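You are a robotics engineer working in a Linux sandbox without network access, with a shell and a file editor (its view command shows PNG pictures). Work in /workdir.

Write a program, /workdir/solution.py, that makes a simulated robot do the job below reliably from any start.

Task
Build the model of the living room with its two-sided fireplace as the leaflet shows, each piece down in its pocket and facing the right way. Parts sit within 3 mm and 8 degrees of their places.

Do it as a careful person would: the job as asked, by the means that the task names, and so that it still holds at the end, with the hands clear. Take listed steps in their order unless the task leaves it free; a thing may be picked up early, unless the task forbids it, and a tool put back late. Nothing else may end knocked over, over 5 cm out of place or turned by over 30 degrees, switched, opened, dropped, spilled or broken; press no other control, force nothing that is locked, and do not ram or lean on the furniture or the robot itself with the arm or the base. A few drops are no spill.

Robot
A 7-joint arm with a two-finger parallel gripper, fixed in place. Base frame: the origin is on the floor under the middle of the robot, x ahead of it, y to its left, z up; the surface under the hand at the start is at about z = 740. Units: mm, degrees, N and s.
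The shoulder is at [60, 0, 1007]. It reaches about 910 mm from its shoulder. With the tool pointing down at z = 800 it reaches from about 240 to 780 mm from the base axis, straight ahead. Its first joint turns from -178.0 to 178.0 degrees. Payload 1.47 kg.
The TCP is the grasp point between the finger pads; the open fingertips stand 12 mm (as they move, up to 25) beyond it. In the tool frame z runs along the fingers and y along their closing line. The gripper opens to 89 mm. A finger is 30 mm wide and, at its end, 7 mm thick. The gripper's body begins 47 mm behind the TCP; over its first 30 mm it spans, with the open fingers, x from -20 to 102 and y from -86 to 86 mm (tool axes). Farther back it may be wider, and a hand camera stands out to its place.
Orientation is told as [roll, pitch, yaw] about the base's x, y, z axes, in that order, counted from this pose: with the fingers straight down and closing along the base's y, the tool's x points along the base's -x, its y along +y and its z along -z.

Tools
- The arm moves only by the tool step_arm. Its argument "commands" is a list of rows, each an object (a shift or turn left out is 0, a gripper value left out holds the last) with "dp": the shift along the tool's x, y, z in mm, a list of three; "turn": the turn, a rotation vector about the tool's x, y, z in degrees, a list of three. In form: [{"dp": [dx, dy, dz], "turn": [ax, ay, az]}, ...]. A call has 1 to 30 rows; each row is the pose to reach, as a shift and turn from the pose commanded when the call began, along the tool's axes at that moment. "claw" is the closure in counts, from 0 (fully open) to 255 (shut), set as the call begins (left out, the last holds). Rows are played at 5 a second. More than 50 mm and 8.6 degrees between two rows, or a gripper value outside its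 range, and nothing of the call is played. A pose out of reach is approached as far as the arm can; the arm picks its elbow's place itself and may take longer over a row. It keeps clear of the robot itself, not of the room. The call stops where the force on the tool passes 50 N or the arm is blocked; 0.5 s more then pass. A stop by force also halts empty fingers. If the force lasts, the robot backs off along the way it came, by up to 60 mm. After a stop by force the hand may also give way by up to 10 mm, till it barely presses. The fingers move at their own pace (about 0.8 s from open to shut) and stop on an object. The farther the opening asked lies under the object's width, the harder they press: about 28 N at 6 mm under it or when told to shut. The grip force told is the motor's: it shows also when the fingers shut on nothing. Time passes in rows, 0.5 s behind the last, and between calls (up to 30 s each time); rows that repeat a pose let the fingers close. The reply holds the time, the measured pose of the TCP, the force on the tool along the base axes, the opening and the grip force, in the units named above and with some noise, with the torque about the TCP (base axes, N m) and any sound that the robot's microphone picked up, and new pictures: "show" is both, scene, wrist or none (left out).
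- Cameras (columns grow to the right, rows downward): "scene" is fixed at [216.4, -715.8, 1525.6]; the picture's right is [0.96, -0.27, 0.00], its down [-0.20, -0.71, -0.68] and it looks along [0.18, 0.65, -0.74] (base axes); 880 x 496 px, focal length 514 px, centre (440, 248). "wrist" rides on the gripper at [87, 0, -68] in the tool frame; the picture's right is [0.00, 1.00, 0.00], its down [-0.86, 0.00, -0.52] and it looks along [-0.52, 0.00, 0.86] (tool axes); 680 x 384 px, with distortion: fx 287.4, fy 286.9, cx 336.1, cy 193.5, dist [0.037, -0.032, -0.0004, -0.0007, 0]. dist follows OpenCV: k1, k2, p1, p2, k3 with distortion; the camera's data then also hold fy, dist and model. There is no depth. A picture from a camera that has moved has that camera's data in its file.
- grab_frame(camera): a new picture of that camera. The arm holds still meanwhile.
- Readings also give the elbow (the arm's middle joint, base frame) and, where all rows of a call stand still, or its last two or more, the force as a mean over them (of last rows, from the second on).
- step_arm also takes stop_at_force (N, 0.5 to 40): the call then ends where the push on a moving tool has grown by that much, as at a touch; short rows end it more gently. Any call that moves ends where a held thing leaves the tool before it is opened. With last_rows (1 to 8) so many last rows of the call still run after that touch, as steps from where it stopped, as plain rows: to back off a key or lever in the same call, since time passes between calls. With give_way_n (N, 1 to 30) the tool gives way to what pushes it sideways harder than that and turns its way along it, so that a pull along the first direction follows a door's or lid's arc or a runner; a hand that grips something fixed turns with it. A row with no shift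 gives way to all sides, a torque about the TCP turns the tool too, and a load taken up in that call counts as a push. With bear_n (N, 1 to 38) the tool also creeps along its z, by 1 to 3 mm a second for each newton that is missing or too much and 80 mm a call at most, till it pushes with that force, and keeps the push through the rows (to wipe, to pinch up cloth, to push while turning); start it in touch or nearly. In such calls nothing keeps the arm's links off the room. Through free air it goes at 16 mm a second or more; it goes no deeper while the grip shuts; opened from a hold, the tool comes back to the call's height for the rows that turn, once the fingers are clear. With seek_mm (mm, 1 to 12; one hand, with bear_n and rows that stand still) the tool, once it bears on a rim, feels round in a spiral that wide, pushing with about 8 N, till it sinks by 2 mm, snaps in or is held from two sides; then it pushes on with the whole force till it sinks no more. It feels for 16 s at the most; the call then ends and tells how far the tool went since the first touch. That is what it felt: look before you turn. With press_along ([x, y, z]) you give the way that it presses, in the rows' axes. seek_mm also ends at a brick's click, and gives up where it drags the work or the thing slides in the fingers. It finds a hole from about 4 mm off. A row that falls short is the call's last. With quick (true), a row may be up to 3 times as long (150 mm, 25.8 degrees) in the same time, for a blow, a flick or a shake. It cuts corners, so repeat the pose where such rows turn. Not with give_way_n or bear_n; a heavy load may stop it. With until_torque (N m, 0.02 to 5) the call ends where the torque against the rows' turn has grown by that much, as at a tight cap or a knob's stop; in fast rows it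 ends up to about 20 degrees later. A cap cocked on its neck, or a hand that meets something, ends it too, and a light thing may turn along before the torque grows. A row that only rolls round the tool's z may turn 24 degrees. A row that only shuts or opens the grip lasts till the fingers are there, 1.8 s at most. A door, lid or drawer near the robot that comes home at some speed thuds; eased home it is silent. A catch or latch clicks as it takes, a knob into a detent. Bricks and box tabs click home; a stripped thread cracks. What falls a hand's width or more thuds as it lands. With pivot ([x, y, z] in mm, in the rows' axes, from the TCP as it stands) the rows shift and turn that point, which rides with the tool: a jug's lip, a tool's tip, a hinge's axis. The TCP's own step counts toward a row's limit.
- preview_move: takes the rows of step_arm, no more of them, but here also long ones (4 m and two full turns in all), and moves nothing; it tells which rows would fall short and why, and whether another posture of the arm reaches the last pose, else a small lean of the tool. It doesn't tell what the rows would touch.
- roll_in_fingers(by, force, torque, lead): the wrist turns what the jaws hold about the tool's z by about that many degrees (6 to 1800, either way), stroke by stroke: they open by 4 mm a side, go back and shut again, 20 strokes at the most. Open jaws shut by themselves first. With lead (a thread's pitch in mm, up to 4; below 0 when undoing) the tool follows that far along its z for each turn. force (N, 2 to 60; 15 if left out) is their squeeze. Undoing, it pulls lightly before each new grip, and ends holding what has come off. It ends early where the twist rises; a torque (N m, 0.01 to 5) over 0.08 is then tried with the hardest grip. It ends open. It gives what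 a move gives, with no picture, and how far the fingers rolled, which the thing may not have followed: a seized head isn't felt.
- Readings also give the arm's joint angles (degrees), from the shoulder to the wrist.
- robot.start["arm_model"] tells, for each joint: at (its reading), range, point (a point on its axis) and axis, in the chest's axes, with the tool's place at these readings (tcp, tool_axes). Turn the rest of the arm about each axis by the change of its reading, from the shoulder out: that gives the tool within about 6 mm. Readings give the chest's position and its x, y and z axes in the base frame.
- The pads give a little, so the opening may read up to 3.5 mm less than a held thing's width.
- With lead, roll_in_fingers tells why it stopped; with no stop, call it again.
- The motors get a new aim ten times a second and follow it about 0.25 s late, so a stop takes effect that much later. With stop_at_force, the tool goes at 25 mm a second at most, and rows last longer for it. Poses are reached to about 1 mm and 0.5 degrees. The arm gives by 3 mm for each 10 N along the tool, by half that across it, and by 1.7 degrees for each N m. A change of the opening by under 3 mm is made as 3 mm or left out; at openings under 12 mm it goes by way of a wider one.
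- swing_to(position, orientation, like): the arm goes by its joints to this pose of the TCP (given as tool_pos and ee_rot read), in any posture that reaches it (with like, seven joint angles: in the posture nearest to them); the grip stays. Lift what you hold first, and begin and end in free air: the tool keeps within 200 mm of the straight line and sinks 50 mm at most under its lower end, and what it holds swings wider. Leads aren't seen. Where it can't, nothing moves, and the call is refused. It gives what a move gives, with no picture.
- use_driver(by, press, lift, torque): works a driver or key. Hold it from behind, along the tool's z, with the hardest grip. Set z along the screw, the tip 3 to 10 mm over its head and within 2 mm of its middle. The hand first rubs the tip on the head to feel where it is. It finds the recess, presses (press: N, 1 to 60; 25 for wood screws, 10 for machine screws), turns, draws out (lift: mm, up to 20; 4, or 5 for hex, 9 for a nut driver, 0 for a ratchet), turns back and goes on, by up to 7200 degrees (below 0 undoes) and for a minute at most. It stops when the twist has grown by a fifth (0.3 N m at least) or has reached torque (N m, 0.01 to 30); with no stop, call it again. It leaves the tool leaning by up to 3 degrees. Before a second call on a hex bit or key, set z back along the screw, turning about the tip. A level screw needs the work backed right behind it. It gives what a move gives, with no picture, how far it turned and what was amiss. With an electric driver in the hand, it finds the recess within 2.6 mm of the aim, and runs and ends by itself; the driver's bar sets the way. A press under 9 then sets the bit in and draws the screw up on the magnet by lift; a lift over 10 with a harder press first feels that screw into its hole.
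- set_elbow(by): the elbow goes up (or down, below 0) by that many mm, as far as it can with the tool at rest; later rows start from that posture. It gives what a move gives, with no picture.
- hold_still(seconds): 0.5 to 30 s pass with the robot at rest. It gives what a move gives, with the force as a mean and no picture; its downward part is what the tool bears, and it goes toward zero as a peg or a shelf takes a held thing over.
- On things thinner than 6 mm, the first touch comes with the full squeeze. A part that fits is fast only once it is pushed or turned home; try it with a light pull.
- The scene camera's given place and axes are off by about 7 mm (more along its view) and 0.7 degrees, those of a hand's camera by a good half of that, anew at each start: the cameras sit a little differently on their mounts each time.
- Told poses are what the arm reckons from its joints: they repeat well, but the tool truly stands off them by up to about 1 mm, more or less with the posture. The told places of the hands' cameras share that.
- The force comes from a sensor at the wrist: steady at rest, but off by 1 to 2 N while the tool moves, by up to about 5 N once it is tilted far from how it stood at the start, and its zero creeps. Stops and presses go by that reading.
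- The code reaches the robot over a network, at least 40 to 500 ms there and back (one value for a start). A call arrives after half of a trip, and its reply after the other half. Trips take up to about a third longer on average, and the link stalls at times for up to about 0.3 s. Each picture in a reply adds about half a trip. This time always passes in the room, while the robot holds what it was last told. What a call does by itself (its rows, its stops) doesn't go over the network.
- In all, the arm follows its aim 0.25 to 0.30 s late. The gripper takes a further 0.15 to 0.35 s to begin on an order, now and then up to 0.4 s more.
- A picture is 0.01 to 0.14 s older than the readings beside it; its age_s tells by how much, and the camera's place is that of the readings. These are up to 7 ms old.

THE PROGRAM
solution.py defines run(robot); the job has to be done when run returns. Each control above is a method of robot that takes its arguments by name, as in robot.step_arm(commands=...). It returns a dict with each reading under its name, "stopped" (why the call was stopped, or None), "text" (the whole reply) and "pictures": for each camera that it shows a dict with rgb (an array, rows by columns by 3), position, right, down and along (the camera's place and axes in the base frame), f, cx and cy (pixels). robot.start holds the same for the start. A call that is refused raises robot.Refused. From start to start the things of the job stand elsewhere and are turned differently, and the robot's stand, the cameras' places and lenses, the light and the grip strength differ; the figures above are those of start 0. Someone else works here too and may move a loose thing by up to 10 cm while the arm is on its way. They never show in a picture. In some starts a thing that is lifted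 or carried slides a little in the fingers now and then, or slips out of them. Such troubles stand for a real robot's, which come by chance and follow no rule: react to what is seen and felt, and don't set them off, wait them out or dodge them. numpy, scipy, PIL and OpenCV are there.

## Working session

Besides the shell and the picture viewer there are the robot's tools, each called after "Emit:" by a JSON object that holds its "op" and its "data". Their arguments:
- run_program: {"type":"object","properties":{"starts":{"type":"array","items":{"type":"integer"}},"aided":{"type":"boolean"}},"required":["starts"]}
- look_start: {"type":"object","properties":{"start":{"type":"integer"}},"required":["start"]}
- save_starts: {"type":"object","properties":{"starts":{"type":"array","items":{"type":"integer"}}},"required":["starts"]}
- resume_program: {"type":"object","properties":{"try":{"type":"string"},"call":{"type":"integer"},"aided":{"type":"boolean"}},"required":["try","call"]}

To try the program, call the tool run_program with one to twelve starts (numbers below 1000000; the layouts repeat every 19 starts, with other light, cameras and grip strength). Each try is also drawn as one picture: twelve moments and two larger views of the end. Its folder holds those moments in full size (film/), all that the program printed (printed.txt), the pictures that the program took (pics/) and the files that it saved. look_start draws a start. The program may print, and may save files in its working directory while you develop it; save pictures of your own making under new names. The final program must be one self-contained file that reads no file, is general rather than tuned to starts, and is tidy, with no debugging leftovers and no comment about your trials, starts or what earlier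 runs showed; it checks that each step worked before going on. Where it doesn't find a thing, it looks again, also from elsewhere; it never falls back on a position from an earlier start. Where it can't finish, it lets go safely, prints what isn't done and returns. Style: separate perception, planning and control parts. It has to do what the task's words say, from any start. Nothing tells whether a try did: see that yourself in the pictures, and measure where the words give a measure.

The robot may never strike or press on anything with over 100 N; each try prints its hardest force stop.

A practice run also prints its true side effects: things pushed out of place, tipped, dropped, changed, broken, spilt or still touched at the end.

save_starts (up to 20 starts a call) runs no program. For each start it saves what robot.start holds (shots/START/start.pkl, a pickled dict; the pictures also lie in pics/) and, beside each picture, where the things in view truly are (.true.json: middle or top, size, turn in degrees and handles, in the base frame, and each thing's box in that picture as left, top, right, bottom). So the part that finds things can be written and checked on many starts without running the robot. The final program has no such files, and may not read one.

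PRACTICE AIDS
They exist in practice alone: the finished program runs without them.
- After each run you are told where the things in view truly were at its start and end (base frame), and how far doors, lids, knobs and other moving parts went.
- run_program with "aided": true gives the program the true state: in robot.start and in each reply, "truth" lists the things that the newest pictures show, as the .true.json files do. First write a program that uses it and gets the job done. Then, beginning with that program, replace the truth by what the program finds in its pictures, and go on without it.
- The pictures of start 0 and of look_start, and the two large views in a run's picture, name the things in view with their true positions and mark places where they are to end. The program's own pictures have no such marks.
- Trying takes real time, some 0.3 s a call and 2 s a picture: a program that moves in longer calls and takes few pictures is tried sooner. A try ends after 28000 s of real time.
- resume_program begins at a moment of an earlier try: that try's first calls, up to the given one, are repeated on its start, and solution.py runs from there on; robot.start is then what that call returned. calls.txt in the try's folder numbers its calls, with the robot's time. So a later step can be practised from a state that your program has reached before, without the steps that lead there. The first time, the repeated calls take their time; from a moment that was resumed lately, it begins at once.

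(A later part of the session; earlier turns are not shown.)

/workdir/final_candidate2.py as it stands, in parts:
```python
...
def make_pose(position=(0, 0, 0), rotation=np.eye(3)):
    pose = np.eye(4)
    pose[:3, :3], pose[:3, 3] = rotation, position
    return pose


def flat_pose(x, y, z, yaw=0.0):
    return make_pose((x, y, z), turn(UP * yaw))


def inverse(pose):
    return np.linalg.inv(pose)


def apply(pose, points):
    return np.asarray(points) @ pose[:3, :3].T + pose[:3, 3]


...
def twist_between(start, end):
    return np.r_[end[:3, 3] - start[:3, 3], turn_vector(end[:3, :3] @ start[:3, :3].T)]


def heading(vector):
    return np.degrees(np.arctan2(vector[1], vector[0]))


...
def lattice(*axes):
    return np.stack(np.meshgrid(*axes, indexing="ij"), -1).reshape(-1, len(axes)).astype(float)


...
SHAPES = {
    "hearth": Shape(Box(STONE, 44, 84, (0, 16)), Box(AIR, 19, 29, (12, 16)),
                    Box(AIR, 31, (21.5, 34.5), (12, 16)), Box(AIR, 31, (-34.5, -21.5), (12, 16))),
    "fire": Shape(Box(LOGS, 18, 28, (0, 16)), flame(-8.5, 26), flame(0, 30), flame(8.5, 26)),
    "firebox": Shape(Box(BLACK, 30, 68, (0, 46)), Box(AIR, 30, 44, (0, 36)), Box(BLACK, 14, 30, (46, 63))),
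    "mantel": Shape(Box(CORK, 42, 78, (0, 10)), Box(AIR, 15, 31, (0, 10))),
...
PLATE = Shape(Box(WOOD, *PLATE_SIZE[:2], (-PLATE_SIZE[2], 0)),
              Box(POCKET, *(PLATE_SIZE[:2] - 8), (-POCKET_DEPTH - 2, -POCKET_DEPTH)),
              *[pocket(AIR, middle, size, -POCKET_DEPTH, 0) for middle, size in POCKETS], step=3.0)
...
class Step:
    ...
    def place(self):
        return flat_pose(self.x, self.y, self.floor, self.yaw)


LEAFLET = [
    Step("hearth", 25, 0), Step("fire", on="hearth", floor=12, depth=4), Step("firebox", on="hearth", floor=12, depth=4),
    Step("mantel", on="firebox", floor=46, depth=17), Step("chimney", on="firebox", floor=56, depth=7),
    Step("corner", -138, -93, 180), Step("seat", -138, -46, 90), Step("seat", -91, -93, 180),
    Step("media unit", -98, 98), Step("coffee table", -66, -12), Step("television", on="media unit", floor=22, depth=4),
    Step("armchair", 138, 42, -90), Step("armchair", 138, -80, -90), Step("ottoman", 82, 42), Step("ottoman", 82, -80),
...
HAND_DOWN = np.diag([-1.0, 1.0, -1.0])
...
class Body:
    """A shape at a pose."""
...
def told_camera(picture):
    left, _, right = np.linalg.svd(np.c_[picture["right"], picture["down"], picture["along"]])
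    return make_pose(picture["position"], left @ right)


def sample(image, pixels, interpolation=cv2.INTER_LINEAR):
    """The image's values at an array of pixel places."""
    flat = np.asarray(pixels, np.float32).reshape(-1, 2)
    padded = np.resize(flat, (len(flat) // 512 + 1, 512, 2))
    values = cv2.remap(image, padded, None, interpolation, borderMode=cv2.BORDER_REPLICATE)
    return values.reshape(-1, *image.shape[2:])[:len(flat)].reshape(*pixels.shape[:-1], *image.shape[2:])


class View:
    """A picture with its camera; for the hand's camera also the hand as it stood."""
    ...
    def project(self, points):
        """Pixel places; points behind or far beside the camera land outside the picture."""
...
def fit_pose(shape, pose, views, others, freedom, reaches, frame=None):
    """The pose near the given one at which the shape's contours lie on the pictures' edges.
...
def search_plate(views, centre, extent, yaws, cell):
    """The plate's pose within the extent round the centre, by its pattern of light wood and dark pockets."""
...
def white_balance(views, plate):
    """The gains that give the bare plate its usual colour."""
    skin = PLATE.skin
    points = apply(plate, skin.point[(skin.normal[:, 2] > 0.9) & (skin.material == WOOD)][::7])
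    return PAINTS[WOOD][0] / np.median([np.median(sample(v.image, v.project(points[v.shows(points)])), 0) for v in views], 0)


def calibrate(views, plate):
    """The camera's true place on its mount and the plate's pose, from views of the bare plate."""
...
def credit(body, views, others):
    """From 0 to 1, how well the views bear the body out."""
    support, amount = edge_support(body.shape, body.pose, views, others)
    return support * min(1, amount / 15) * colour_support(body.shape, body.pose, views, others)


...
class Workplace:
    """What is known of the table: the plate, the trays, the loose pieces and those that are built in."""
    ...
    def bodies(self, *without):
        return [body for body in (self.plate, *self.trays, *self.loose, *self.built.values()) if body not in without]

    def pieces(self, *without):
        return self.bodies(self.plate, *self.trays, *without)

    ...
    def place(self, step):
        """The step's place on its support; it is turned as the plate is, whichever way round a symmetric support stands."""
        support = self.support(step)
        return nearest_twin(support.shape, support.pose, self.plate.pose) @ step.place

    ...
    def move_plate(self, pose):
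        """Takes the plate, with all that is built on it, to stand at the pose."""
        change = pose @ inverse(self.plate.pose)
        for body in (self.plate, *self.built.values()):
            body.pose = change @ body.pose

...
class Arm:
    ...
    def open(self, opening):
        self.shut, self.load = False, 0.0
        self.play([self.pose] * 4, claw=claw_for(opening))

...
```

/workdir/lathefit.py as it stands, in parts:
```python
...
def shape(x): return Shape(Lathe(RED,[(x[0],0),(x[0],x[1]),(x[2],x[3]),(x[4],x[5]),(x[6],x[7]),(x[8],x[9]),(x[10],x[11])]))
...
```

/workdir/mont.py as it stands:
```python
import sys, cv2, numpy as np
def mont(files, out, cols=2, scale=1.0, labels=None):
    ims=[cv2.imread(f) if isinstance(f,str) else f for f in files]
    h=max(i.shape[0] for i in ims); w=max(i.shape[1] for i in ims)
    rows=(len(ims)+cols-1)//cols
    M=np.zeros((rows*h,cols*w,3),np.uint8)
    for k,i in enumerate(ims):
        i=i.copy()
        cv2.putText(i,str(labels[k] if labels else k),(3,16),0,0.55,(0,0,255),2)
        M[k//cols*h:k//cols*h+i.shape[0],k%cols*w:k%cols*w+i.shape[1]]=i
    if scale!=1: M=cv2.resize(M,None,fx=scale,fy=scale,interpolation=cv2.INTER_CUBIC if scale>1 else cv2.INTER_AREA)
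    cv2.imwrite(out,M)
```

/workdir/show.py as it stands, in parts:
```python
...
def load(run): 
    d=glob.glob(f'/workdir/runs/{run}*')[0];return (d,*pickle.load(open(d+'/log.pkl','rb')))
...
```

Emit:
{"op": "run_program", "data": {"starts": [401,402,403,404,405,406,407,408,409,410]}}

```text
start 401: the program ran to its end; ended at 939 s after 310 calls; force stops 0; side effects: none; picture: runs/033_start401/film.png
truly, at the start (base frame, mm): model hearth middle [209.0, 593.0, 753.0], turned 48.0 degrees; model log fire middle [48.0, 700.0, 755.0], turned 119.0 degrees; model firebox middle [588.0, 225.0, 776.0], turned 43.0 degrees; model mantel middle [557.0, 154.0, 750.0], turned -166.0 degrees; model chimney middle [734.0, 189.0, 768.0], turned 49.0 degrees; model sofa corner middle [8.0, 565.0, 766.0], turned -41.0 degrees; model sofa seat middle [102.0, 531.0, 766.0], turned 49.0 degrees; model sofa seat middle [170.0, 518.0, 766.0], turned -48.0 degrees; model coffee table middle [126.0, 673.0, 757.0], turned 42.0 degrees; model media unit middle [194.0, 714.0, 758.0], turned -42.0 degrees; model television middle [610.0, -30.0, 762.0], turned -135.0 degrees; model ottoman middle [116.0, 461.0, 758.0], turned -44.0 degrees; model ottoman middle [511.0, 85.0, 758.0], turned 144.0 degrees; model armchair middle [62.0, 621.0, 771.0], turned -39.0 degrees; model armchair middle [571.0, 40.0, 771.0], turned -72.0 degrees; model pedestal table middle [677.0, 153.0, 765.0], turned -93.0 degrees
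truly, at the end (base frame, mm): model hearth middle [400.0, 366.0, 763.0], turned -44.0 degrees; model log fire middle [399.0, 366.0, 782.0], turned 136.0 degrees; model firebox middle [400.0, 366.0, 798.0], turned 136.0 degrees; model mantel middle [399.0, 366.0, 818.0], turned -43.0 degrees; model chimney middle [399.0, 365.0, 846.0], turned 137.0 degrees; model sofa corner middle [217.0, 411.0, 776.0], turned -44.0 degrees; model sofa seat middle [251.0, 379.0, 776.0], turned -44.0 degrees; model sofa seat middle [250.0, 445.0, 776.0], turned -134.0 degrees; model coffee table middle [326.0, 420.0, 767.0], turned 136.0 degrees; model media unit middle [379.0, 522.0, 768.0], turned -44.0 degrees; model television middle [379.0, 522.0, 799.0], turned -44.0 degrees; model ottoman middle [470.0, 356.0, 768.0], turned -161.0 degrees; model ottoman middle [385.0, 268.0, 768.0], turned -116.0 degrees; model armchair middle [510.0, 318.0, 781.0], turned 46.0 degrees; model armchair middle [425.0, 230.0, 781.0], turned 46.0 degrees; model pedestal table middle [463.0, 278.0, 775.0], turned -59.0 degrees
The model is built.

start 402: the program ran to its end; ended at 1185 s after 408 calls; force stops 0; side effects: none; picture: runs/033_start402/film.png
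truly, at the start (base frame, mm): model hearth middle [272.0, 580.0, 753.0], turned 50.0 degrees; model log fire middle [194.0, 579.0, 760.0], turned 125.0 degrees; model firebox middle [626.0, 171.0, 776.0], turned -145.0 degrees; model mantel middle [757.0, 187.0, 750.0], turned -114.0 degrees; model chimney middle [840.0, 235.0, 768.0], turned 56.0 degrees; model sofa corner middle [72.0, 545.0, 766.0], turned -39.0 degrees; model sofa seat middle [126.0, 493.0, 766.0], turned -45.0 degrees; model sofa seat middle [221.0, 514.0, 766.0], turned 41.0 degrees; model coffee table middle [205.0, 667.0, 757.0], turned 134.0 degrees; model media unit middle [252.0, 700.0, 758.0], turned -40.0 degrees; model television middle [880.0, 179.0, 764.0], turned 73.0 degrees; model ottoman middle [183.0, 445.0, 758.0], turned -42.0 degrees; model ottoman middle [675.0, 225.0, 758.0], turned 37.0 degrees; model armchair middle [124.0, 603.0, 771.0], turned -37.0 degrees; model armchair middle [690.0, 34.0, 771.0], turned 139.0 degrees; model pedestal table middle [713.0, 138.0, 765.0], turned -37.0 degrees
truly, at the end (base frame, mm): model hearth middle [491.0, 376.0, 763.0], turned 141.0 degrees; model log fire middle [492.0, 375.0, 782.0], turned 141.0 degrees; model firebox middle [491.0, 375.0, 798.0], turned 141.0 degrees; model mantel middle [492.0, 375.0, 818.0], turned -40.0 degrees; model chimney middle [491.0, 375.0, 846.0], turned -40.0 degrees; model sofa corner middle [305.0, 407.0, 776.0], turned -39.0 degrees; model sofa seat middle [336.0, 443.0, 776.0], turned -129.0 degrees; model sofa seat middle [342.0, 377.0, 776.0], turned -39.0 degrees; model coffee table middle [412.0, 424.0, 767.0], turned 141.0 degrees; model media unit middle [458.0, 529.0, 768.0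], turned -39.0 degrees; model television middle [458.0, 530.0, 799.0], turned -39.0 degrees; model ottoman middle [484.0, 277.0, 768.0], turned 29.0 degrees; model armchair middle [527.0, 242.0, 781.0], turned 51.0 degrees; model armchair middle [605.0, 337.0, 781.0], turned 51.0 degrees; model pedestal table middle [562.0, 294.0, 775.0], turned 1.0 degrees; model vase middle [562.0, 294.0, 805.0], turned 20.0 degrees
hearth: the piece slipped in the fingers or out of them; looking again
corner: the piece slipped in the fingers or out of them; looking again
The model is built.

start 403: the program ran to its end; ended at 1027 s after 337 calls; force stops 0; side effects: none; picture: runs/033_start403/film.png
truly, at the start (base frame, mm): model hearth middle [206.0, 608.0, 753.0], turned 48.0 degrees; model log fire middle [87.0, 577.0, 760.0], turned 8.0 degrees; model firebox middle [604.0, 206.0, 776.0], turned -48.0 degrees; model mantel middle [531.0, 181.0, 750.0], turned 47.0 degrees; model chimney middle [731.0, 203.0, 768.0], turned 49.0 degrees; model sofa corner middle [5.0, 579.0, 766.0], turned -41.0 degrees; model sofa seat middle [58.0, 526.0, 766.0], turned -47.0 degrees; model sofa seat middle [167.0, 532.0, 766.0], turned -48.0 degrees; model coffee table middle [109.0, 701.0, 757.0], turned -134.0 degrees; model media unit middle [-41.0, 621.0, 753.0], turned 45.0 degrees; model television middle [569.0, 262.0, 767.0], turned 136.0 degrees; model ottoman middle [113.0, 508.0, 758.0], turned -138.0 degrees; model ottoman middle [495.0, 115.0, 758.0], turned -118.0 degrees; model armchair middle [59.0, 635.0, 771.0], turned -39.0 degrees; model armchair middle [569.0, 47.0, 771.0], turned 169.0 degrees; model pedestal table middle [629.0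, 0.0, 760.0], turned 134.0 degrees
truly, at the end (base frame, mm): model hearth middle [396.0, 380.0, 763.0], turned -44.0 degrees; model log fire middle [396.0, 381.0, 782.0], turned -44.0 degrees; model firebox middle [396.0, 380.0, 798.0], turned 136.0 degrees; model mantel middle [396.0, 380.0, 818.0], turned 136.0 degrees; model chimney middle [396.0, 380.0, 846.0], turned 137.0 degrees; model sofa corner middle [215.0, 426.0, 776.0], turned -44.0 degrees; model sofa seat middle [247.0, 460.0, 776.0], turned -134.0 degrees; model sofa seat middle [248.0, 394.0, 776.0], turned -44.0 degrees; model coffee table middle [323.0, 435.0, 767.0], turned -44.0 degrees; model media unit middle [376.0, 536.0, 768.0], turned 136.0 degrees; model television middle [376.0, 536.0, 799.0], turned -44.0 degrees; model ottoman middle [382.0, 283.0, 768.0], turned -20.0 degrees; model armchair middle [423.0, 244.0, 781.0], turned 46.0 degrees; model armchair middle [507.0, 332.0, 781.0], turned 46.0 degrees; model pedestal table middle [461.0, 292.0, 775.0], turned 179.0 degrees; model vase middle [461.0, 293.0, 805.0], turned 134.0 degrees
The model is built.

start 404: the program ran to its end; ended at 994 s after 311 calls; force stops 0; side effects: none; picture: runs/033_start404/film.png
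truly, at the start (base frame, mm): model hearth middle [308.0, 490.0, 753.0], turned 46.0 degrees; model log fire middle [215.0, 469.0, 760.0], turned -42.0 degrees; model firebox middle [661.0, 41.0, 776.0], turned -51.0 degrees; model mantel middle [582.0, 26.0, 750.0], turned 41.0 degrees; model chimney middle [783.0, 29.0, 768.0], turned 43.0 degrees; model sofa corner middle [107.0, 467.0, 766.0], turned -43.0 degrees; model sofa seat middle [174.0, 399.0, 766.0], turned -122.0 degrees; model sofa seat middle [267.0, 416.0, 766.0], turned -50.0 degrees; model coffee table middle [228.0, 547.0, 757.0], turned 63.0 degrees; model media unit middle [296.0, 611.0, 758.0], turned -44.0 degrees; model television middle [733.0, 91.0, 767.0], turned 130.0 degrees; model ottoman middle [212.0, 360.0, 758.0], turned -46.0 degrees; model ottoman middle [730.0, -8.0, 758.0], turned 41.0 degrees; model armchair middle [162.0, 522.0, 771.0], turned -41.0 degrees; model armchair middle [525.0, -32.0, 771.0], turned 128.0 degrees; model pedestal table middle [756.0, -83.0, 760.0], turned 75.0 degrees
truly, at the end (base frame, mm): model hearth middle [480.0, 243.0, 763.0], turned -50.0 degrees; model log fire middle [480.0, 243.0, 782.0], turned -50.0 degrees; model firebox middle [481.0, 243.0, 798.0], turned -50.0 degrees; model mantel middle [480.0, 243.0, 818.0], turned 130.0 degrees; model chimney middle [480.0, 243.0, 846.0], turned -51.0 degrees; model sofa corner middle [305.0, 309.0, 776.0], turned -50.0 degrees; model sofa seat middle [334.0, 273.0, 776.0], turned -50.0 degrees; model sofa seat middle [340.0, 340.0, 776.0], turned -140.0 degrees; model coffee table middle [412.0, 306.0, 767.0], turned 130.0 degrees; model media unit middle [476.0, 401.0, 768.0], turned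 -50.0 degrees; model television middle [475.0, 402.0, 799.0], turned -50.0 degrees; model ottoman middle [455.0, 149.0, 768.0], turned 142.0 degrees; model ottoman middle [549.0, 227.0, 768.0], turned 22.0 degrees; model armchair middle [492.0, 106.0, 781.0], turned 40.0 degrees; model armchair middle [585.0, 184.0, 781.0], turned 40.0 degrees; model pedestal table middle [534.0, 150.0, 775.0], turned 118.0 degrees
The model is built.

start 405: the program ran to its end; ended at 1154 s after 350 calls; force stops 0; side effects: none; picture: runs/033_start405/film.png
truly, at the start (base frame, mm): model hearth middle [175.0, 611.0, 753.0], turned 51.0 degrees; model log fire middle [-35.0, 574.0, 760.0], turned -107.0 degrees; model firebox middle [573.0, 265.0, 776.0], turned 46.0 degrees; model mantel middle [523.0, 203.0, 750.0], turned 50.0 degrees; model chimney middle [713.0, 241.0, 768.0], turned -109.0 degrees; model sofa corner middle [-73.0, 632.0, 761.0], turned 51.0 degrees; model sofa seat middle [29.0, 544.0, 766.0], turned -138.0 degrees; model sofa seat middle [139.0, 533.0, 766.0], turned -45.0 degrees; model coffee table middle [87.0, 686.0, 757.0], turned 45.0 degrees; model media unit middle [152.0, 731.0, 758.0], turned -39.0 degrees; model television middle [756.0, 181.0, 762.0], turned -123.0 degrees; model ottoman middle [89.0, 474.0, 758.0], turned -41.0 degrees; model ottoman middle [447.0, 166.0, 758.0], turned -145.0 degrees; model armchair middle [50.0, 629.0, 771.0], turned -124.0 degrees; model armchair middle [562.0, 75.0, 771.0], turned -23.0 degrees; model pedestal table middle [600.0, 175.0, 765.0], turned 157.0 degrees
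truly, at the end (base frame, mm): model hearth middle [377.0, 394.0, 763.0], turned -41.0 degrees; model log fire middle [377.0, 394.0, 782.0], turned 139.0 degrees; model firebox middle [376.0, 395.0, 798.0], turned 139.0 degrees; model mantel middle [376.0, 395.0, 818.0], turned 139.0 degrees; model chimney middle [376.0, 395.0, 846.0], turned -41.0 degrees; model sofa corner middle [193.0, 430.0, 776.0], turned -40.0 degrees; model sofa seat middle [224.0, 466.0, 776.0], turned -131.0 degrees; model sofa seat middle [228.0, 400.0, 776.0], turned -41.0 degrees; model coffee table middle [300.0, 445.0, 767.0], turned 140.0 degrees; model media unit middle [348.0, 548.0, 768.0], turned -41.0 degrees; model television middle [348.0, 548.0, 799.0], turned -41.0 degrees; model ottoman middle [448.0, 389.0, 768.0], turned -158.0 degrees; model ottoman middle [368.0, 297.0, 768.0], turned 5.0 degrees; model armchair middle [491.0, 352.0, 781.0], turned 50.0 degrees; model armchair middle [410.0, 260.0, 781.0], turned 49.0 degrees; model pedestal table middle [446.0, 310.0, 775.0], turned 176.0 degrees
mantel: the piece is not where it was; looking again
chimney: the piece slipped in the fingers or out of them; looking again
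The model is built.

start 406: the program ran to its end; ended at 1071 s after 368 calls; force stops 0; side effects: none; picture: runs/033_start406/film.png
truly, at the start (base frame, mm): model hearth middle [127.0, 595.0, 753.0], turned 53.0 degrees; model log fire middle [52.0, 556.0, 760.0], turned 90.0 degrees; model firebox middle [564.0, 262.0, 776.0], turned 76.0 degrees; model mantel middle [508.0, 188.0, 750.0], turned 52.0 degrees; model chimney middle [705.0, 228.0, 768.0], turned 54.0 degrees; model sofa corner middle [-71.0, 548.0, 766.0], turned -36.0 degrees; model sofa seat middle [-13.0, 500.0, 766.0], turned -42.0 degrees; model sofa seat middle [94.0, 516.0, 766.0], turned -43.0 degrees; model coffee table middle [37.0, 667.0, 757.0], turned 47.0 degrees; model media unit middle [101.0, 714.0, 758.0], turned -37.0 degrees; model television middle [678.0, 167.0, 767.0], turned 74.0 degrees; model ottoman middle [46.0, 454.0, 758.0], turned -39.0 degrees; model ottoman middle [474.0, 119.0, 758.0], turned -69.0 degrees; model armchair middle [-22.0, 609.0, 771.0], turned -34.0 degrees; model armchair middle [561.0, 45.0, 771.0], turned 45.0 degrees; model pedestal table middle [575.0, 134.0, 765.0], turned -39.0 degrees
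truly, at the end (base frame, mm): model hearth middle [336.0, 385.0, 763.0], turned -39.0 degrees; model log fire middle [337.0, 385.0, 782.0], turned -39.0 degrees; model firebox middle [336.0, 385.0, 798.0], turned 141.0 degrees; model mantel middle [336.0, 385.0, 818.0], turned 141.0 degrees; model chimney middle [336.0, 386.0, 846.0], turned 141.0 degrees; model sofa corner middle [151.0, 414.0, 776.0], turned -39.0 degrees; model sofa seat middle [188.0, 385.0, 776.0], turned -39.0 degrees; model sofa seat middle [181.0, 451.0, 776.0], turned -129.0 degrees; model coffee table middle [258.0, 433.0, 767.0], turned 141.0 degrees; model media unit middle [302.0, 538.0, 768.0], turned -39.0 degrees; model television middle [303.0, 538.0, 799.0], turned -39.0 degrees; model ottoman middle [408.0, 382.0, 768.0], turned -120.0 degrees; model ottoman middle [331.0, 287.0, 768.0], turned 105.0 degrees; model armchair middle [375.0, 252.0, 781.0], turned 51.0 degrees; model armchair middle [451.0, 347.0, 781.0], turned 52.0 degrees; model pedestal table middle [409.0, 303.0, 775.0], turned -4.0 degrees
seat: the piece is not where it was; looking again
armchair: the way with the piece is not free; looking again
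The model is built.

start 407: the program ran to its end; ended at 1011 s after 341 calls; force stops 0; side effects: none; picture: runs/033_start407/film.png
truly, at the start (base frame, mm): model hearth middle [494.0, 144.0, 753.0], turned -1.0 degrees; model log fire middle [436.0, 173.0, 760.0], turned 166.0 degrees; model firebox middle [439.0, -405.0, 776.0], turned -134.0 degrees; model mantel middle [349.0, -410.0, 750.0], turned 173.0 degrees; model chimney middle [481.0, -541.0, 768.0], turned -6.0 degrees; model sofa corner middle [342.0, 278.0, 766.0], turned -90.0 degrees; model sofa seat middle [335.0, 203.0, 766.0], turned -96.0 degrees; model sofa seat middle [411.0, 125.0, 766.0], turned -97.0 degrees; model coffee table middle [497.0, 238.0, 757.0], turned 30.0 degrees; model media unit middle [576.0, 234.0, 758.0], turned -91.0 degrees; model television middle [425.0, -512.0, 767.0], turned 70.0 degrees; model ottoman middle [333.0, 128.0, 758.0], turned -93.0 degrees; model ottoman middle [269.0, -431.0, 758.0], turned 122.0 degrees; model armchair middle [420.0, 273.0, 771.0], turned -88.0 degrees; model armchair middle [262.0, -572.0, 771.0], turned 169.0 degrees; model pedestal table middle [258.0, -506.0, 765.0], turned -74.0 degrees
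truly, at the end (base frame, mm): model hearth middle [441.0, -163.0, 763.0], turned -95.0 degrees; model log fire middle [441.0, -164.0, 782.0], turned 85.0 degrees; model firebox middle [441.0, -164.0, 798.0], turned -95.0 degrees; model mantel middle [441.0, -164.0, 818.0], turned -95.0 degrees; model chimney middle [441.0, -164.0, 846.0], turned 85.0 degrees; model sofa corner middle [364.0, 8.0, 776.0], turned -95.0 degrees; model sofa seat middle [360.0, -39.0, 776.0], turned -95.0 degrees; model sofa seat middle [411.0, 4.0, 776.0], turned 175.0 degrees; model coffee table middle [438.0, -71.0, 767.0], turned 85.0 degrees; model media unit middle [551.0, -49.0, 768.0], turned 85.0 degrees; model television middle [551.0, -49.0, 799.0], turned -95.0 degrees; model ottoman middle [357.0, -212.0, 768.0], turned 76.0 degrees; model ottoman middle [478.0, -224.0, 768.0], turned 97.0 degrees; model armchair middle [473.0, -279.0, 781.0], turned -5.0 degrees; model armchair middle [351.0, -268.0, 781.0], turned -5.0 degrees; model pedestal table middle [412.0, -267.0, 775.0], turned -39.0 degrees
media unit: the fingers met something; looking again
The model is built.

start 408: the program ran to its end; ended at 992 s after 322 calls; force stops 0; side effects: none; picture: runs/033_start408/film.png
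truly, at the start (base frame, mm): model hearth middle [219.0, 544.0, 753.0], turned 52.0 degrees; model log fire middle [101.0, 524.0, 760.0], turned -177.0 degrees; model firebox middle [596.0, 147.0, 776.0], turned 41.0 degrees; model mantel middle [540.0, 90.0, 750.0], turned 45.0 degrees; model chimney middle [741.0, 106.0, 768.0], turned 47.0 degrees; model sofa corner middle [20.0, 501.0, 766.0], turned -37.0 degrees; model sofa seat middle [76.0, 452.0, 766.0], turned -43.0 degrees; model sofa seat middle [184.0, 465.0, 766.0], turned -44.0 degrees; model coffee table middle [155.0, 629.0, 757.0], turned -128.0 degrees; model media unit middle [195.0, 663.0, 758.0], turned -38.0 degrees; model television middle [743.0, 16.0, 762.0], turned 49.0 degrees; model ottoman middle [147.0, 387.0, 758.0], turned 92.0 degrees; model ottoman middle [462.0, 53.0, 758.0], turned -79.0 degrees; model armchair middle [130.0, 576.0, 771.0], turned -43.0 degrees; model armchair middle [577.0, -59.0, 771.0], turned 38.0 degrees; model pedestal table middle [625.0, -13.0, 765.0], turned -86.0 degrees
truly, at the end (base frame, mm): model hearth middle [413.0, 293.0, 763.0], turned -46.0 degrees; model log fire middle [413.0, 293.0, 782.0], turned 135.0 degrees; model firebox middle [414.0, 293.0, 798.0], turned -46.0 degrees; model mantel middle [414.0, 293.0, 818.0], turned -46.0 degrees; model chimney middle [414.0, 293.0, 846.0], turned -46.0 degrees; model sofa corner middle [232.0, 345.0, 776.0], turned -46.0 degrees; model sofa seat middle [265.0, 312.0, 776.0], turned -46.0 degrees; model sofa seat middle [266.0, 378.0, 776.0], turned -136.0 degrees; model coffee table middle [340.0, 350.0, 767.0], turned -46.0 degrees; model media unit middle [397.0, 450.0, 768.0], turned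 -46.0 degrees; model television middle [397.0, 450.0, 799.0], turned -46.0 degrees; model ottoman middle [395.0, 196.0, 768.0], turned -100.0 degrees; model ottoman middle [483.0, 282.0, 768.0], turned -49.0 degrees; model armchair middle [433.0, 156.0, 781.0], turned 44.0 degrees; model armchair middle [521.0, 242.0, 781.0], turned 45.0 degrees; model pedestal table middle [473.0, 204.0, 775.0], turned -68.0 degrees
seat: the piece is not where it was; looking again
The model is built.

start 409: the program ran to its end; ended at 1020 s after 315 calls; force stops 0; side effects: none; picture: runs/033_start409/film.png
truly, at the start (base frame, mm): model hearth middle [176.0, 583.0, 753.0], turned 46.0 degrees; model log fire middle [94.0, 577.0, 760.0], turned 20.0 degrees; model firebox middle [550.0, 188.0, 776.0], turned 39.0 degrees; model mantel middle [495.0, 143.0, 750.0], turned -1.0 degrees; model chimney middle [693.0, 142.0, 768.0], turned 45.0 degrees; model sofa corner middle [-26.0, 563.0, 766.0], turned -43.0 degrees; model sofa seat middle [25.0, 508.0, 766.0], turned -49.0 degrees; model sofa seat middle [154.0, 517.0, 766.0], turned 135.0 degrees; model coffee table middle [97.0, 666.0, 757.0], turned 40.0 degrees; model media unit middle [166.0, 704.0, 758.0], turned -44.0 degrees; model television middle [629.0, 101.0, 767.0], turned -52.0 degrees; model ottoman middle [90.0, 476.0, 758.0], turned 75.0 degrees; model ottoman middle [424.0, 91.0, 758.0], turned -48.0 degrees; model armchair middle [31.0, 617.0, 771.0], turned -41.0 degrees; model armchair middle [508.0, 0.0, 771.0], turned -97.0 degrees; model pedestal table middle [550.0, 69.0, 765.0], turned -48.0 degrees
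truly, at the end (base frame, mm): model hearth middle [372.0, 341.0, 763.0], turned -48.0 degrees; model log fire middle [371.0, 341.0, 782.0], turned -47.0 degrees; model firebox middle [372.0, 341.0, 798.0], turned 133.0 degrees; model mantel middle [371.0, 341.0, 818.0], turned 133.0 degrees; model chimney middle [372.0, 341.0, 846.0], turned 133.0 degrees; model sofa corner middle [193.0, 399.0, 776.0], turned -48.0 degrees; model sofa seat middle [228.0, 431.0, 776.0], turned -138.0 degrees; model sofa seat middle [225.0, 364.0, 776.0], turned -47.0 degrees; model coffee table middle [302.0, 400.0, 767.0], turned 132.0 degrees; model media unit middle [362.0, 498.0, 768.0], turned -48.0 degrees; model television middle [362.0, 498.0, 799.0], turned -48.0 degrees; model ottoman middle [441.0, 326.0, 768.0], turned 0.0 degrees; model ottoman middle [351.0, 245.0, 768.0], turned -110.0 degrees; model armchair middle [388.0, 203.0, 781.0], turned 42.0 degrees; model armchair middle [478.0, 285.0, 781.0], turned 42.0 degrees; model pedestal table middle [429.0, 248.0, 775.0], turned -13.0 degrees
The model is built.

start 410: the program ran to its end; ended at 916 s after 343 calls; force stops 0; side effects: none; picture: runs/033_start410/film.png
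truly, at the start (base frame, mm): model hearth middle [480.0, 317.0, 753.0], turned -90.0 degrees; model log fire middle [471.0, 452.0, 755.0], turned 91.0 degrees; model firebox middle [425.0, -444.0, 774.0], turned 23.0 degrees; model mantel middle [433.0, -264.0, 750.0], turned 4.0 degrees; model chimney middle [592.0, -398.0, 768.0], turned -72.0 degrees; model sofa corner middle [321.0, 386.0, 766.0], turned -84.0 degrees; model sofa seat middle [323.0, 311.0, 766.0], turned -90.0 degrees; model sofa seat middle [395.0, 238.0, 766.0], turned 125.0 degrees; model coffee table middle [481.0, 384.0, 757.0], turned -1.0 degrees; model media unit middle [558.0, 368.0, 758.0], turned -85.0 degrees; model television middle [527.0, -328.0, 767.0], turned 1.0 degrees; model ottoman middle [329.0, 236.0, 758.0], turned -87.0 degrees; model ottoman middle [335.0, -245.0, 758.0], turned 98.0 degrees; model armchair middle [399.0, 390.0, 771.0], turned -82.0 degrees; model armchair middle [362.0, -400.0, 771.0], turned -3.0 degrees; model pedestal table middle [457.0, -363.0, 765.0], turned -14.0 degrees
truly, at the end (base frame, mm): model hearth middle [470.0, -28.0, 763.0], turned 93.0 degrees; model log fire middle [470.0, -28.0, 782.0], turned -87.0 degrees; model firebox middle [471.0, -28.0, 798.0], turned -87.0 degrees; model mantel middle [471.0, -28.0, 818.0], turned 93.0 degrees; model chimney middle [470.0, -28.0, 846.0], turned -87.0 degrees; model sofa corner middle [369.0, 131.0, 776.0], turned -87.0 degrees; model sofa seat middle [416.0, 133.0, 776.0], turned -177.0 degrees; model sofa seat middle [371.0, 84.0, 776.0], turned -87.0 degrees; model coffee table middle [453.0, 63.0, 767.0], turned 93.0 degrees; model media unit middle [562.0, 101.0, 768.0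], turned -87.0 degrees; model television middle [562.0, 101.0, 799.0], turned -87.0 degrees; model ottoman middle [515.0, -82.0, 768.0], turned 141.0 degrees; model ottoman middle [394.0, -89.0, 768.0], turned 52.0 degrees; model armchair middle [396.0, -144.0, 781.0], turned 3.0 degrees; model armchair middle [518.0, -137.0, 781.0], turned 3.0 degrees; model pedestal table middle [458.0, -136.0, 775.0], turned 40.0 degrees
The model is built.
```

```bash
cd /workdir; sh keep.sh 033; for d in runs/033_*; do cp $d/pics/*_wrist.json keep/$(basename $d)/ 2>/dev/null; done; ls runs/033_start401 runs/033_start401/film; ls runs/033_start401/pics | tail -6; cat $(ls runs/033_start401/pics/*_wrist.json | tail -1); cat lib.py; sed -n 1,75p src/d_vision.py
```

```text
runs/033_start401:
calls.txt
film
film.png
pics
printed.txt
solution.py

runs/033_start401/film:
00_0s.png
01_32s.png
02_75s.png
03_102s.png
04_165s.png
05_229s.png
06_290s.png
07_407s.png
08_505s.png
09_629s.png
10_869s.png
11_939s.png
357_wrist.json
357_wrist.png
358_wrist.json
358_wrist.png
359_wrist.json
359_wrist.png
{"position": [317.7, 242.7, 1001.4], "right": [-0.9544, 0.2876, -0.0797], "down": [0.2081, 0.8328, 0.5129], "along": [0.2139, 0.473, -0.8547], "f": 287.4, "cx": 336.1, "cy": 193.5, "fy": 286.9, "dist": [0.037, -0.032, -0.0004, -0.0007, 0], "model": "radial", "age_s": 0.105}import glob,sys,types
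_m=sys.modules[__name__]
for _f in sorted(glob.glob('/workdir/src/*.py')): exec(compile(open(_f).read(),_f,'exec'),globals())
import pickle,json,time
from mont import mont
np.set_printoptions(precision=2,suppress=True,linewidth=170)
def note(*a,**k): pass
# ======================================================================================
# Perception: pictures, edge fitting, the plate and the camera's mount
# ======================================================================================


@dataclass(eq=False)
class Body:
    """A shape at a pose."""

    shape: Shape
    pose: np.ndarray
    kind: str = ""

    @property
    def middle(self):
        return apply(self.pose, self.shape.middle)

    @property
    def points(self):
        return apply(self.pose, np.vstack([self.shape.skin.point, self.shape.edges.point]))

    def covers(self, points):
        """Which of the points lie over or under the body's bounding box."""
        return np.all(np.abs(apply(inverse(self.pose), points) - self.shape.middle)[..., :2] < self.shape.high[:2], -1)

    def overlaps(self, other):
        if np.linalg.norm(self.middle - other.middle) > self.shape.radius + other.shape.radius:
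            return False
        return np.mean(other.shape.material_at(apply(inverse(other.pose) @ self.pose, self.shape.pith)) != AIR) > 0.04

    def stands_over(self, other):
        return bool(other.covers(self.points).any())

    def hides(self, points, eye):
        local = inverse(self.pose)
        return self.shape.hides(apply(local, points), apply(local, eye))


def told_camera(picture):
    left, _, right = np.linalg.svd(np.c_[picture["right"], picture["down"], picture["along"]])
    return make_pose(picture["position"], left @ right)


def sample(image, pixels, interpolation=cv2.INTER_LINEAR):
    """The image's values at an array of pixel places."""
    flat = np.asarray(pixels, np.float32).reshape(-1, 2)
    padded = np.resize(flat, (len(flat) // 512 + 1, 512, 2))
    values = cv2.remap(image, padded, None, interpolation, borderMode=cv2.BORDER_REPLICATE)
    return values.reshape(-1, *image.shape[2:])[:len(flat)].reshape(*pixels.shape[:-1], *image.shape[2:])


class View:
    """A picture with its camera; for the hand's camera also the hand as it stood."""

    def __init__(self, reading, camera="wrist", mount=np.eye(4), gain=1.0):
        picture = reading["pictures"][camera]
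        self.image = cv2.GaussianBlur((picture["rgb"] * gain).astype(np.float32), (0, 0), 0.6)
        self.size = np.array(self.image.shape[1::-1])
        self.focal = np.array([picture["f"], picture.get("fy", picture["f"])])
        self.centre = np.array([picture["cx"], picture["cy"]])
        self.distortion = picture.get("dist", np.zeros(5))
        self.told = told_camera(picture)
        self.pose = self.told @ mount
        self.tool = tool_pose(reading)
        self.fingers = finger_blocks(reading["gripper_width"]) if camera == "wrist" else None

    @property
    def eye(self):
        return self.pose[:3, 3]

    def project(self, points):
        """Pixel places; points behind or far beside the camera land outside the picture."""
        local = (points - self.eye) @ self.pose[:3, :3]
        depth = np.maximum(local[..., 2], 1e-3)
        x, y = np.clip(local[..., 0] / depth, -1.6, 1.6), np.clip(local[..., 1] / depth, -1.1, 1.1)
```

```bash
cd /workdir && grep -n "class Workplace" -A75 src/e_finding.py; grep -n "^class Step" -B2 -A45 src/b_kit.py; sed -n 283,320p src/d_vision.py
```

```text
342:class Workplace:
343-    """What is known of the table: the plate, the trays, the loose pieces and those that are built in."""
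344-
345-    table: np.ndarray
346-    plate: Body
347-    trays: list = field(default_factory=list)
348-    loose: list = field(default_factory=list)
349-    built: dict = field(default_factory=dict)
350-    hemmed_in: Body = None  # the loose piece that others are being cleared away from
351-
352-    def bodies(self, *without):
353-        return [body for body in (self.plate, *self.trays, *self.loose, *self.built.values()) if body not in without]
354-
355-    def pieces(self, *without):
356-        return self.bodies(self.plate, *self.trays, *without)
357-
358-    def ground(self, points):
359-        in_tray = np.any([np.zeros(points.shape[:-1]), *(tray.covers(points) for tray in self.trays)], 0)
360-        return self.table[2, 3] + np.maximum(PLATE_SIZE[2] * self.plate.covers(points), TRAY_FLOOR * in_tray)
361-
362-    @property
363-    def top(self):
364-        return Body(TABLE_TOP, self.table)
365-
366-    def has_room_for(self, body):
367-        """Whether the body is over the table and reaches into nothing that is known."""
368-        return self.top.covers(body.middle) and not any(map(body.overlaps, (self.top, *self.bodies())))
369-
370-    def support(self, step):
371-        return next((body for body in self.built.values() if body.kind == step.on), self.plate)
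372-
373-    def place(self, step):
374-        """The step's place on its support; it is turned as the plate is, whichever way round a symmetric support stands."""
375-        support = self.support(step)
376-        return nearest_twin(support.shape, support.pose, self.plate.pose) @ step.place
377-
378-    def loosen(self, piece):
379-        """Counts the piece among the loose and free ones, also if it was built or hemmed in."""
380-        self.hemmed_in = None if piece is self.hemmed_in else self.hemmed_in
381-        self.built = {step: body for step, body in self.built.items() if body is not piece}
382-        if piece not in self.loose:
383-            self.loose.append(piece)
384-
385-    def move_plate(self, pose):
386-        """Takes the plate, with all that is built on it, to stand at the pose."""
387-        change = pose @ inverse(self.plate.pose)
388-        for body in (self.plate, *self.built.values()):
389-            body.pose = change @ body.pose
390-
391-    def shows_gone(self, piece, views):
392-        """Whether the views show clearly that the piece is not where it is taken to be."""
393-        others = self.bodies(piece)
394-        seen = Body(piece.shape, fit_pose(piece.shape, piece.pose, views, others, [1, 1, 0.5, 0.5, 0.5, 1], (4, 3, 2)))
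395-        amount = edge_support(seen.shape, seen.pose, views, others)[1]
396-        note("gone", kind=piece.kind, amount=amount, credit=credit(seen, views, others), support=edge_support(seen.shape, seen.pose, views, others)[0], at=piece.middle)  # DEBUG
397-        return amount > 20 and credit(seen, views, others) < DOUBTFUL
398-
399-    def shows_unseated(self, step, views):
400-        """Whether the views show clearly that a built piece is not down in its place."""
401-        piece = self.built[step]
402-        shape, others = piece.shape, self.bodies(piece)
403-        seated = fit_pose(shape, piece.pose, views, others, [0.5, 0.5, 0.03, 0.03, 0.03, 1], (3, 2, 2))
404-        free = fit_pose(shape, piece.pose, views, others, [2, 2, 2, 3, 3, 3], (7, 5, 4, 3, 2, 2))
405-        if_seated, if_free = (credit(Body(shape, pose), views, others) for pose in (seated, free))
406-        place = nearest_twin(shape, self.place(step), free)
407-        raised = (apply(free, shape.edges.point) - apply(place, shape.edges.point))[:, 2].max()
408-        displaced = if_free > if_seated + 0.05 and (raised > 2.5 or not alike(shape, free, place, 3, 7))
409-        note("seated", kind=piece.kind, amount=edge_support(shape, seated, views, others)[1], seated=if_seated, free=if_free, displaced=displaced, raised=raised, off=twist_between(place, free), views=len(views))  # DEBUG
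410-        return edge_support(shape, seated, views, others)[1] > 30 and (displaced or if_seated < DOUBTFUL)
411-
412-    def burdens(self, step):
413-        """The later steps whose pieces stand on or over this step's piece."""
414-        later = LEAFLET[LEAFLET.index(step) + 1:]
415-        return [other for other in later if other in self.built and self.built[other].stands_over(self.built[step])]
416-
417-    def review_plate(self, views):
81-
82-@dataclass(eq=False)
83:class Step:
84-    """A piece's place: on the plate or on an earlier step's piece, and how deep it goes in."""
85-
86-    kind: str
87-    x: float = 0.0
88-    y: float = 0.0
89-    yaw: float = 0.0
90-    on: str = "plate"
91-    floor: float = -POCKET_DEPTH
92-    depth: float = POCKET_DEPTH
93-
94-    @property
95-    def place(self):
96-        return flat_pose(self.x, self.y, self.floor, self.yaw)
97-
98-
99-LEAFLET = [
100-    Step("hearth", 25, 0), Step("fire", on="hearth", floor=12, depth=4), Step("firebox", on="hearth", floor=12, depth=4),
101-    Step("mantel", on="firebox", floor=46, depth=17), Step("chimney", on="firebox", floor=56, depth=7),
102-    Step("corner", -138, -93, 180), Step("seat", -138, -46, 90), Step("seat", -91, -93, 180),
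103-    Step("media unit", -98, 98), Step("coffee table", -66, -12), Step("television", on="media unit", floor=22, depth=4),
104-    Step("armchair", 138, 42, -90), Step("armchair", 138, -80, -90), Step("ottoman", 82, 42), Step("ottoman", 82, -80),
105-    Step("pedestal", 132, -19), Step("vase", on="pedestal", floor=36, depth=4),
106-    Step("window", 104, 100), Step("lamp", -14, -96), Step("plant", -4, 98),
107-]
108-
109-

def calibrate(views, plate):
    """The camera's true place on its mount and the plate's pose, from views of the bare plate."""
    measured = []
    for view in views:
        near = heading(plate[:3, 0]) + np.arange(-6, 6.1, 1.5)
        pose, _ = search_plate([view], plate[:3, 3], 50, near, 2.5)
        pose = fit_pose(PLATE, pose, [view], [], [20, 20, 20, 2, 2, 3], (12, 9, 6, 4, 3, 2))
        if edge_support(PLATE, pose, [view], [])[0] > 0.45:
            edges = find_edges(view, visible_contours(view, PLATE, pose, []), pose, 2)
            edges.update(level=edges.level - edges.gradient @ view.eye, gradient=edges.gradient @ view.pose[:3, :3])
            measured.append((view, edges))
    if len(measured) < 4:
        return None
    mount, prior = np.eye(4), np.diag(np.r_[np.full(6, 1e-3), 1e-4, 1e-4, 1e-3, 1, 1, 1e-3])
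    for scale in (30, 10, 4, 2, 1, 1, 0.7, 0.7):
        rows, errors = [], []
        for view, edges in measured:
            camera, points = view.told @ mount, apply(plate, edges.point)
            gradient = edges.gradient @ camera[:3, :3].T
            rows.append(np.c_[-twist_rows(points, gradient, camera), twist_rows(points, gradient, make_pose(plate[:3, 3]))])
            errors.append(edges.level - dot(gradient, points - camera[:3, 3]))
        rows, errors = np.vstack(rows), np.concatenate(errors)
        weighted = rows.T * np.concatenate([edges.weight for _, edges in measured]) * robust_weights(errors, scale)
        step = np.linalg.solve(weighted @ rows + prior, weighted @ errors)
        mount, plate = mount @ nudged(np.eye(4), step[:6]), nudged(plate, step[6:])
    return mount, plate
```

```bash
cd /workdir && export OMP_NUM_THREADS=1 OPENBLAS_NUM_THREADS=1 && cat > endcheck.py <<'E'
from lib import *
CAM=make_pose([87,0,-68],told_camera(dict(position=[0,0,0],right=[0,1,0],down=[-.86,0,-.52],along=[-.52,0,.86]))[:3,:3])
def rd(f):
    p=json.load(open(f[:-3]+'json'));p['rgb']=cv2.imread(f)[...,::-1]
    t=told_camera(p)@inverse(CAM)
    return dict(pictures=dict(wrist=p),gripper_width=88.8,tool_pos=t[:3,3],ee_rot=Rotation.from_matrix(t[:3,:3]@HAND_DOWN).as_euler('xyz',degrees=True))
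if __name__=='__main__':
  ims=[];lab=[]
  for run in sys.argv[2:]:
    fs=sorted(glob.glob(f'keep/{run}/*_wrist.png'))
    first=[rd(f) for f in fs[:11]]
    vs=[View(r) for r in first]
    plate,_=search_plate(vs,np.array([450,0,760.]),520,np.arange(0,360,4),5)
    plate,_=search_plate(vs,plate[:3,3],30,heading(plate[:3,0])+np.arange(-4,4,.5),2.5)
    mount,plate0=calibrate(vs,plate);gain=white_balance([View(r,mount=mount) for r in first[1:]],plate0)
    vs=[View(rd(f),mount=mount,gain=gain) for f in fs[-7:]]
    w=Workplace(flat_pose(*plate0[:2,3],plate0[2,3]-20,heading(plate0[:3,0])),Body(PLATE,plate0,'plate'))
    for s in LEAFLET: w.built[s]=Body(SHAPES[s.kind],w.place(s),s.kind)
    w.move_plate(fit_pose(PLATE,plate0,vs,w.pieces(),[3,3,1,.2,.2,1],(6,4,3,2,2)))
    out=[];worst=0
    for s in LEAFLET:
        b=w.built[s];o=w.bodies(b)
        p=fit_pose(b.shape,b.pose,vs,o,[3,3,3,3,3,4],(7,5,4,3,2,2));t=twist_between(b.pose,p)
        worst=max(worst,np.linalg.norm(t[:3]))
        if s.kind in('ottoman','vase','window','lamp','plant'):
            out.append(f"{s.kind} {np.linalg.norm(t[:3]):.1f}mm {np.linalg.norm(t[3:5] if not b.shape.folds else t[3:]):.1f}deg c{credit(Body(b.shape,p),vs,o):.2f}")
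    print(run,'plate moved %.1f'%np.linalg.norm(twist_between(plate0,w.plate.pose)[:2]),'worst %.1f |'%worst,'; '.join(out),flush=True)
    v=min(vs,key=lambda v:apply(inverse(w.table),v.eye)[1])
    g=apply(w.table,lattice(np.arange(-200,200,.66),np.arange(240,-150,-.66),[20])).reshape(607,-1,3).transpose(1,0,2)
    ims.append(np.clip(sample(v.image,v.project(g)),0,255)[...,::-1].astype(np.uint8));lab.append(run)
  mont(ims,sys.argv[1],3,.9,lab)
E
python3 endcheck.py v/a.png 033_start40{1..5} & python3 endcheck.py v/b.png 033_start40{6..9} 033_start410; wait
```

```text
033_start406 plate moved 0.0 worst 2.0 | ottoman 0.3mm 1.6deg c0.64; ottoman 0.2mm 0.9deg c0.63; vase 1.3mm 1.2deg c0.60; window 0.4mm 0.2deg c0.65; lamp 0.9mm 0.2deg c0.74; plant 0.3mm 0.5deg c0.68
033_start401 plate moved 0.2 worst 3.4 | ottoman 0.6mm 0.6deg c0.70; ottoman 0.5mm 1.0deg c0.72; vase 2.5mm 2.2deg c0.58; window 0.3mm 0.2deg c0.69; lamp 0.7mm 0.3deg c0.76; plant 0.3mm 0.6deg c0.68
033_start407 plate moved 0.3 worst 6.6 | ottoman 0.7mm 2.0deg c0.53; ottoman 0.3mm 1.2deg c0.62; vase 2.5mm 3.2deg c0.54; window 0.7mm 0.1deg c0.53; lamp 0.5mm 0.4deg c0.69; plant 0.5mm 0.2deg c0.61
033_start402 plate moved 0.1 worst 2.1 | ottoman 0.7mm 0.9deg c0.65; ottoman 0.4mm 1.1deg c0.65; vase 1.2mm 1.7deg c0.56; window 0.6mm 0.5deg c0.68; lamp 0.5mm 0.1deg c0.77; plant 0.6mm 0.3deg c0.67
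033_start408 plate moved 0.0 worst 2.0 | ottoman 0.3mm 0.8deg c0.65; ottoman 0.6mm 1.1deg c0.69; vase 2.0mm 1.5deg c0.55; window 0.8mm 0.3deg c0.64; lamp 0.3mm 0.3deg c0.76; plant 0.2mm 0.5deg c0.66
033_start403 plate moved 0.1 worst 5.0 | ottoman 0.4mm 1.2deg c0.60; ottoman 0.5mm 1.0deg c0.66; vase 2.2mm 2.2deg c0.52; window 0.4mm 0.2deg c0.59; lamp 0.4mm 0.5deg c0.70; plant 0.6mm 0.1deg c0.62
033_start409 plate moved 0.1 worst 2.7 | ottoman 0.3mm 0.9deg c0.70; ottoman 0.4mm 0.6deg c0.73; vase 1.9mm 1.7deg c0.59; window 0.5mm 0.3deg c0.68; lamp 0.6mm 0.3deg c0.76; plant 0.3mm 0.4deg c0.69
033_start404 plate moved 0.0 worst 2.7 | ottoman 0.5mm 0.6deg c0.65; ottoman 0.4mm 0.6deg c0.71; vase 2.1mm 2.9deg c0.56; window 0.5mm 0.1deg c0.64; lamp 0.3mm 0.1deg c0.74; plant 0.4mm 0.4deg c0.66
033_start405 plate moved 0.1 worst 1.6 | ottoman 0.3mm 0.4deg c0.64; ottoman 0.6mm 1.2deg c0.67; vase 1.3mm 1.9deg c0.59; window 0.5mm 0.1deg c0.64; lamp 0.7mm 0.3deg c0.76; plant 0.4mm 0.6deg c0.63
033_start410 plate moved 0.1 worst 2.6 | ottoman 0.5mm 2.0deg c0.68; ottoman 0.4mm 0.7deg c0.72; vase 1.3mm 2.4deg c0.58; window 0.8mm 0.4deg c0.67; lamp 0.7mm 0.1deg c0.78; plant 0.1mm 0.2deg c0.71
```

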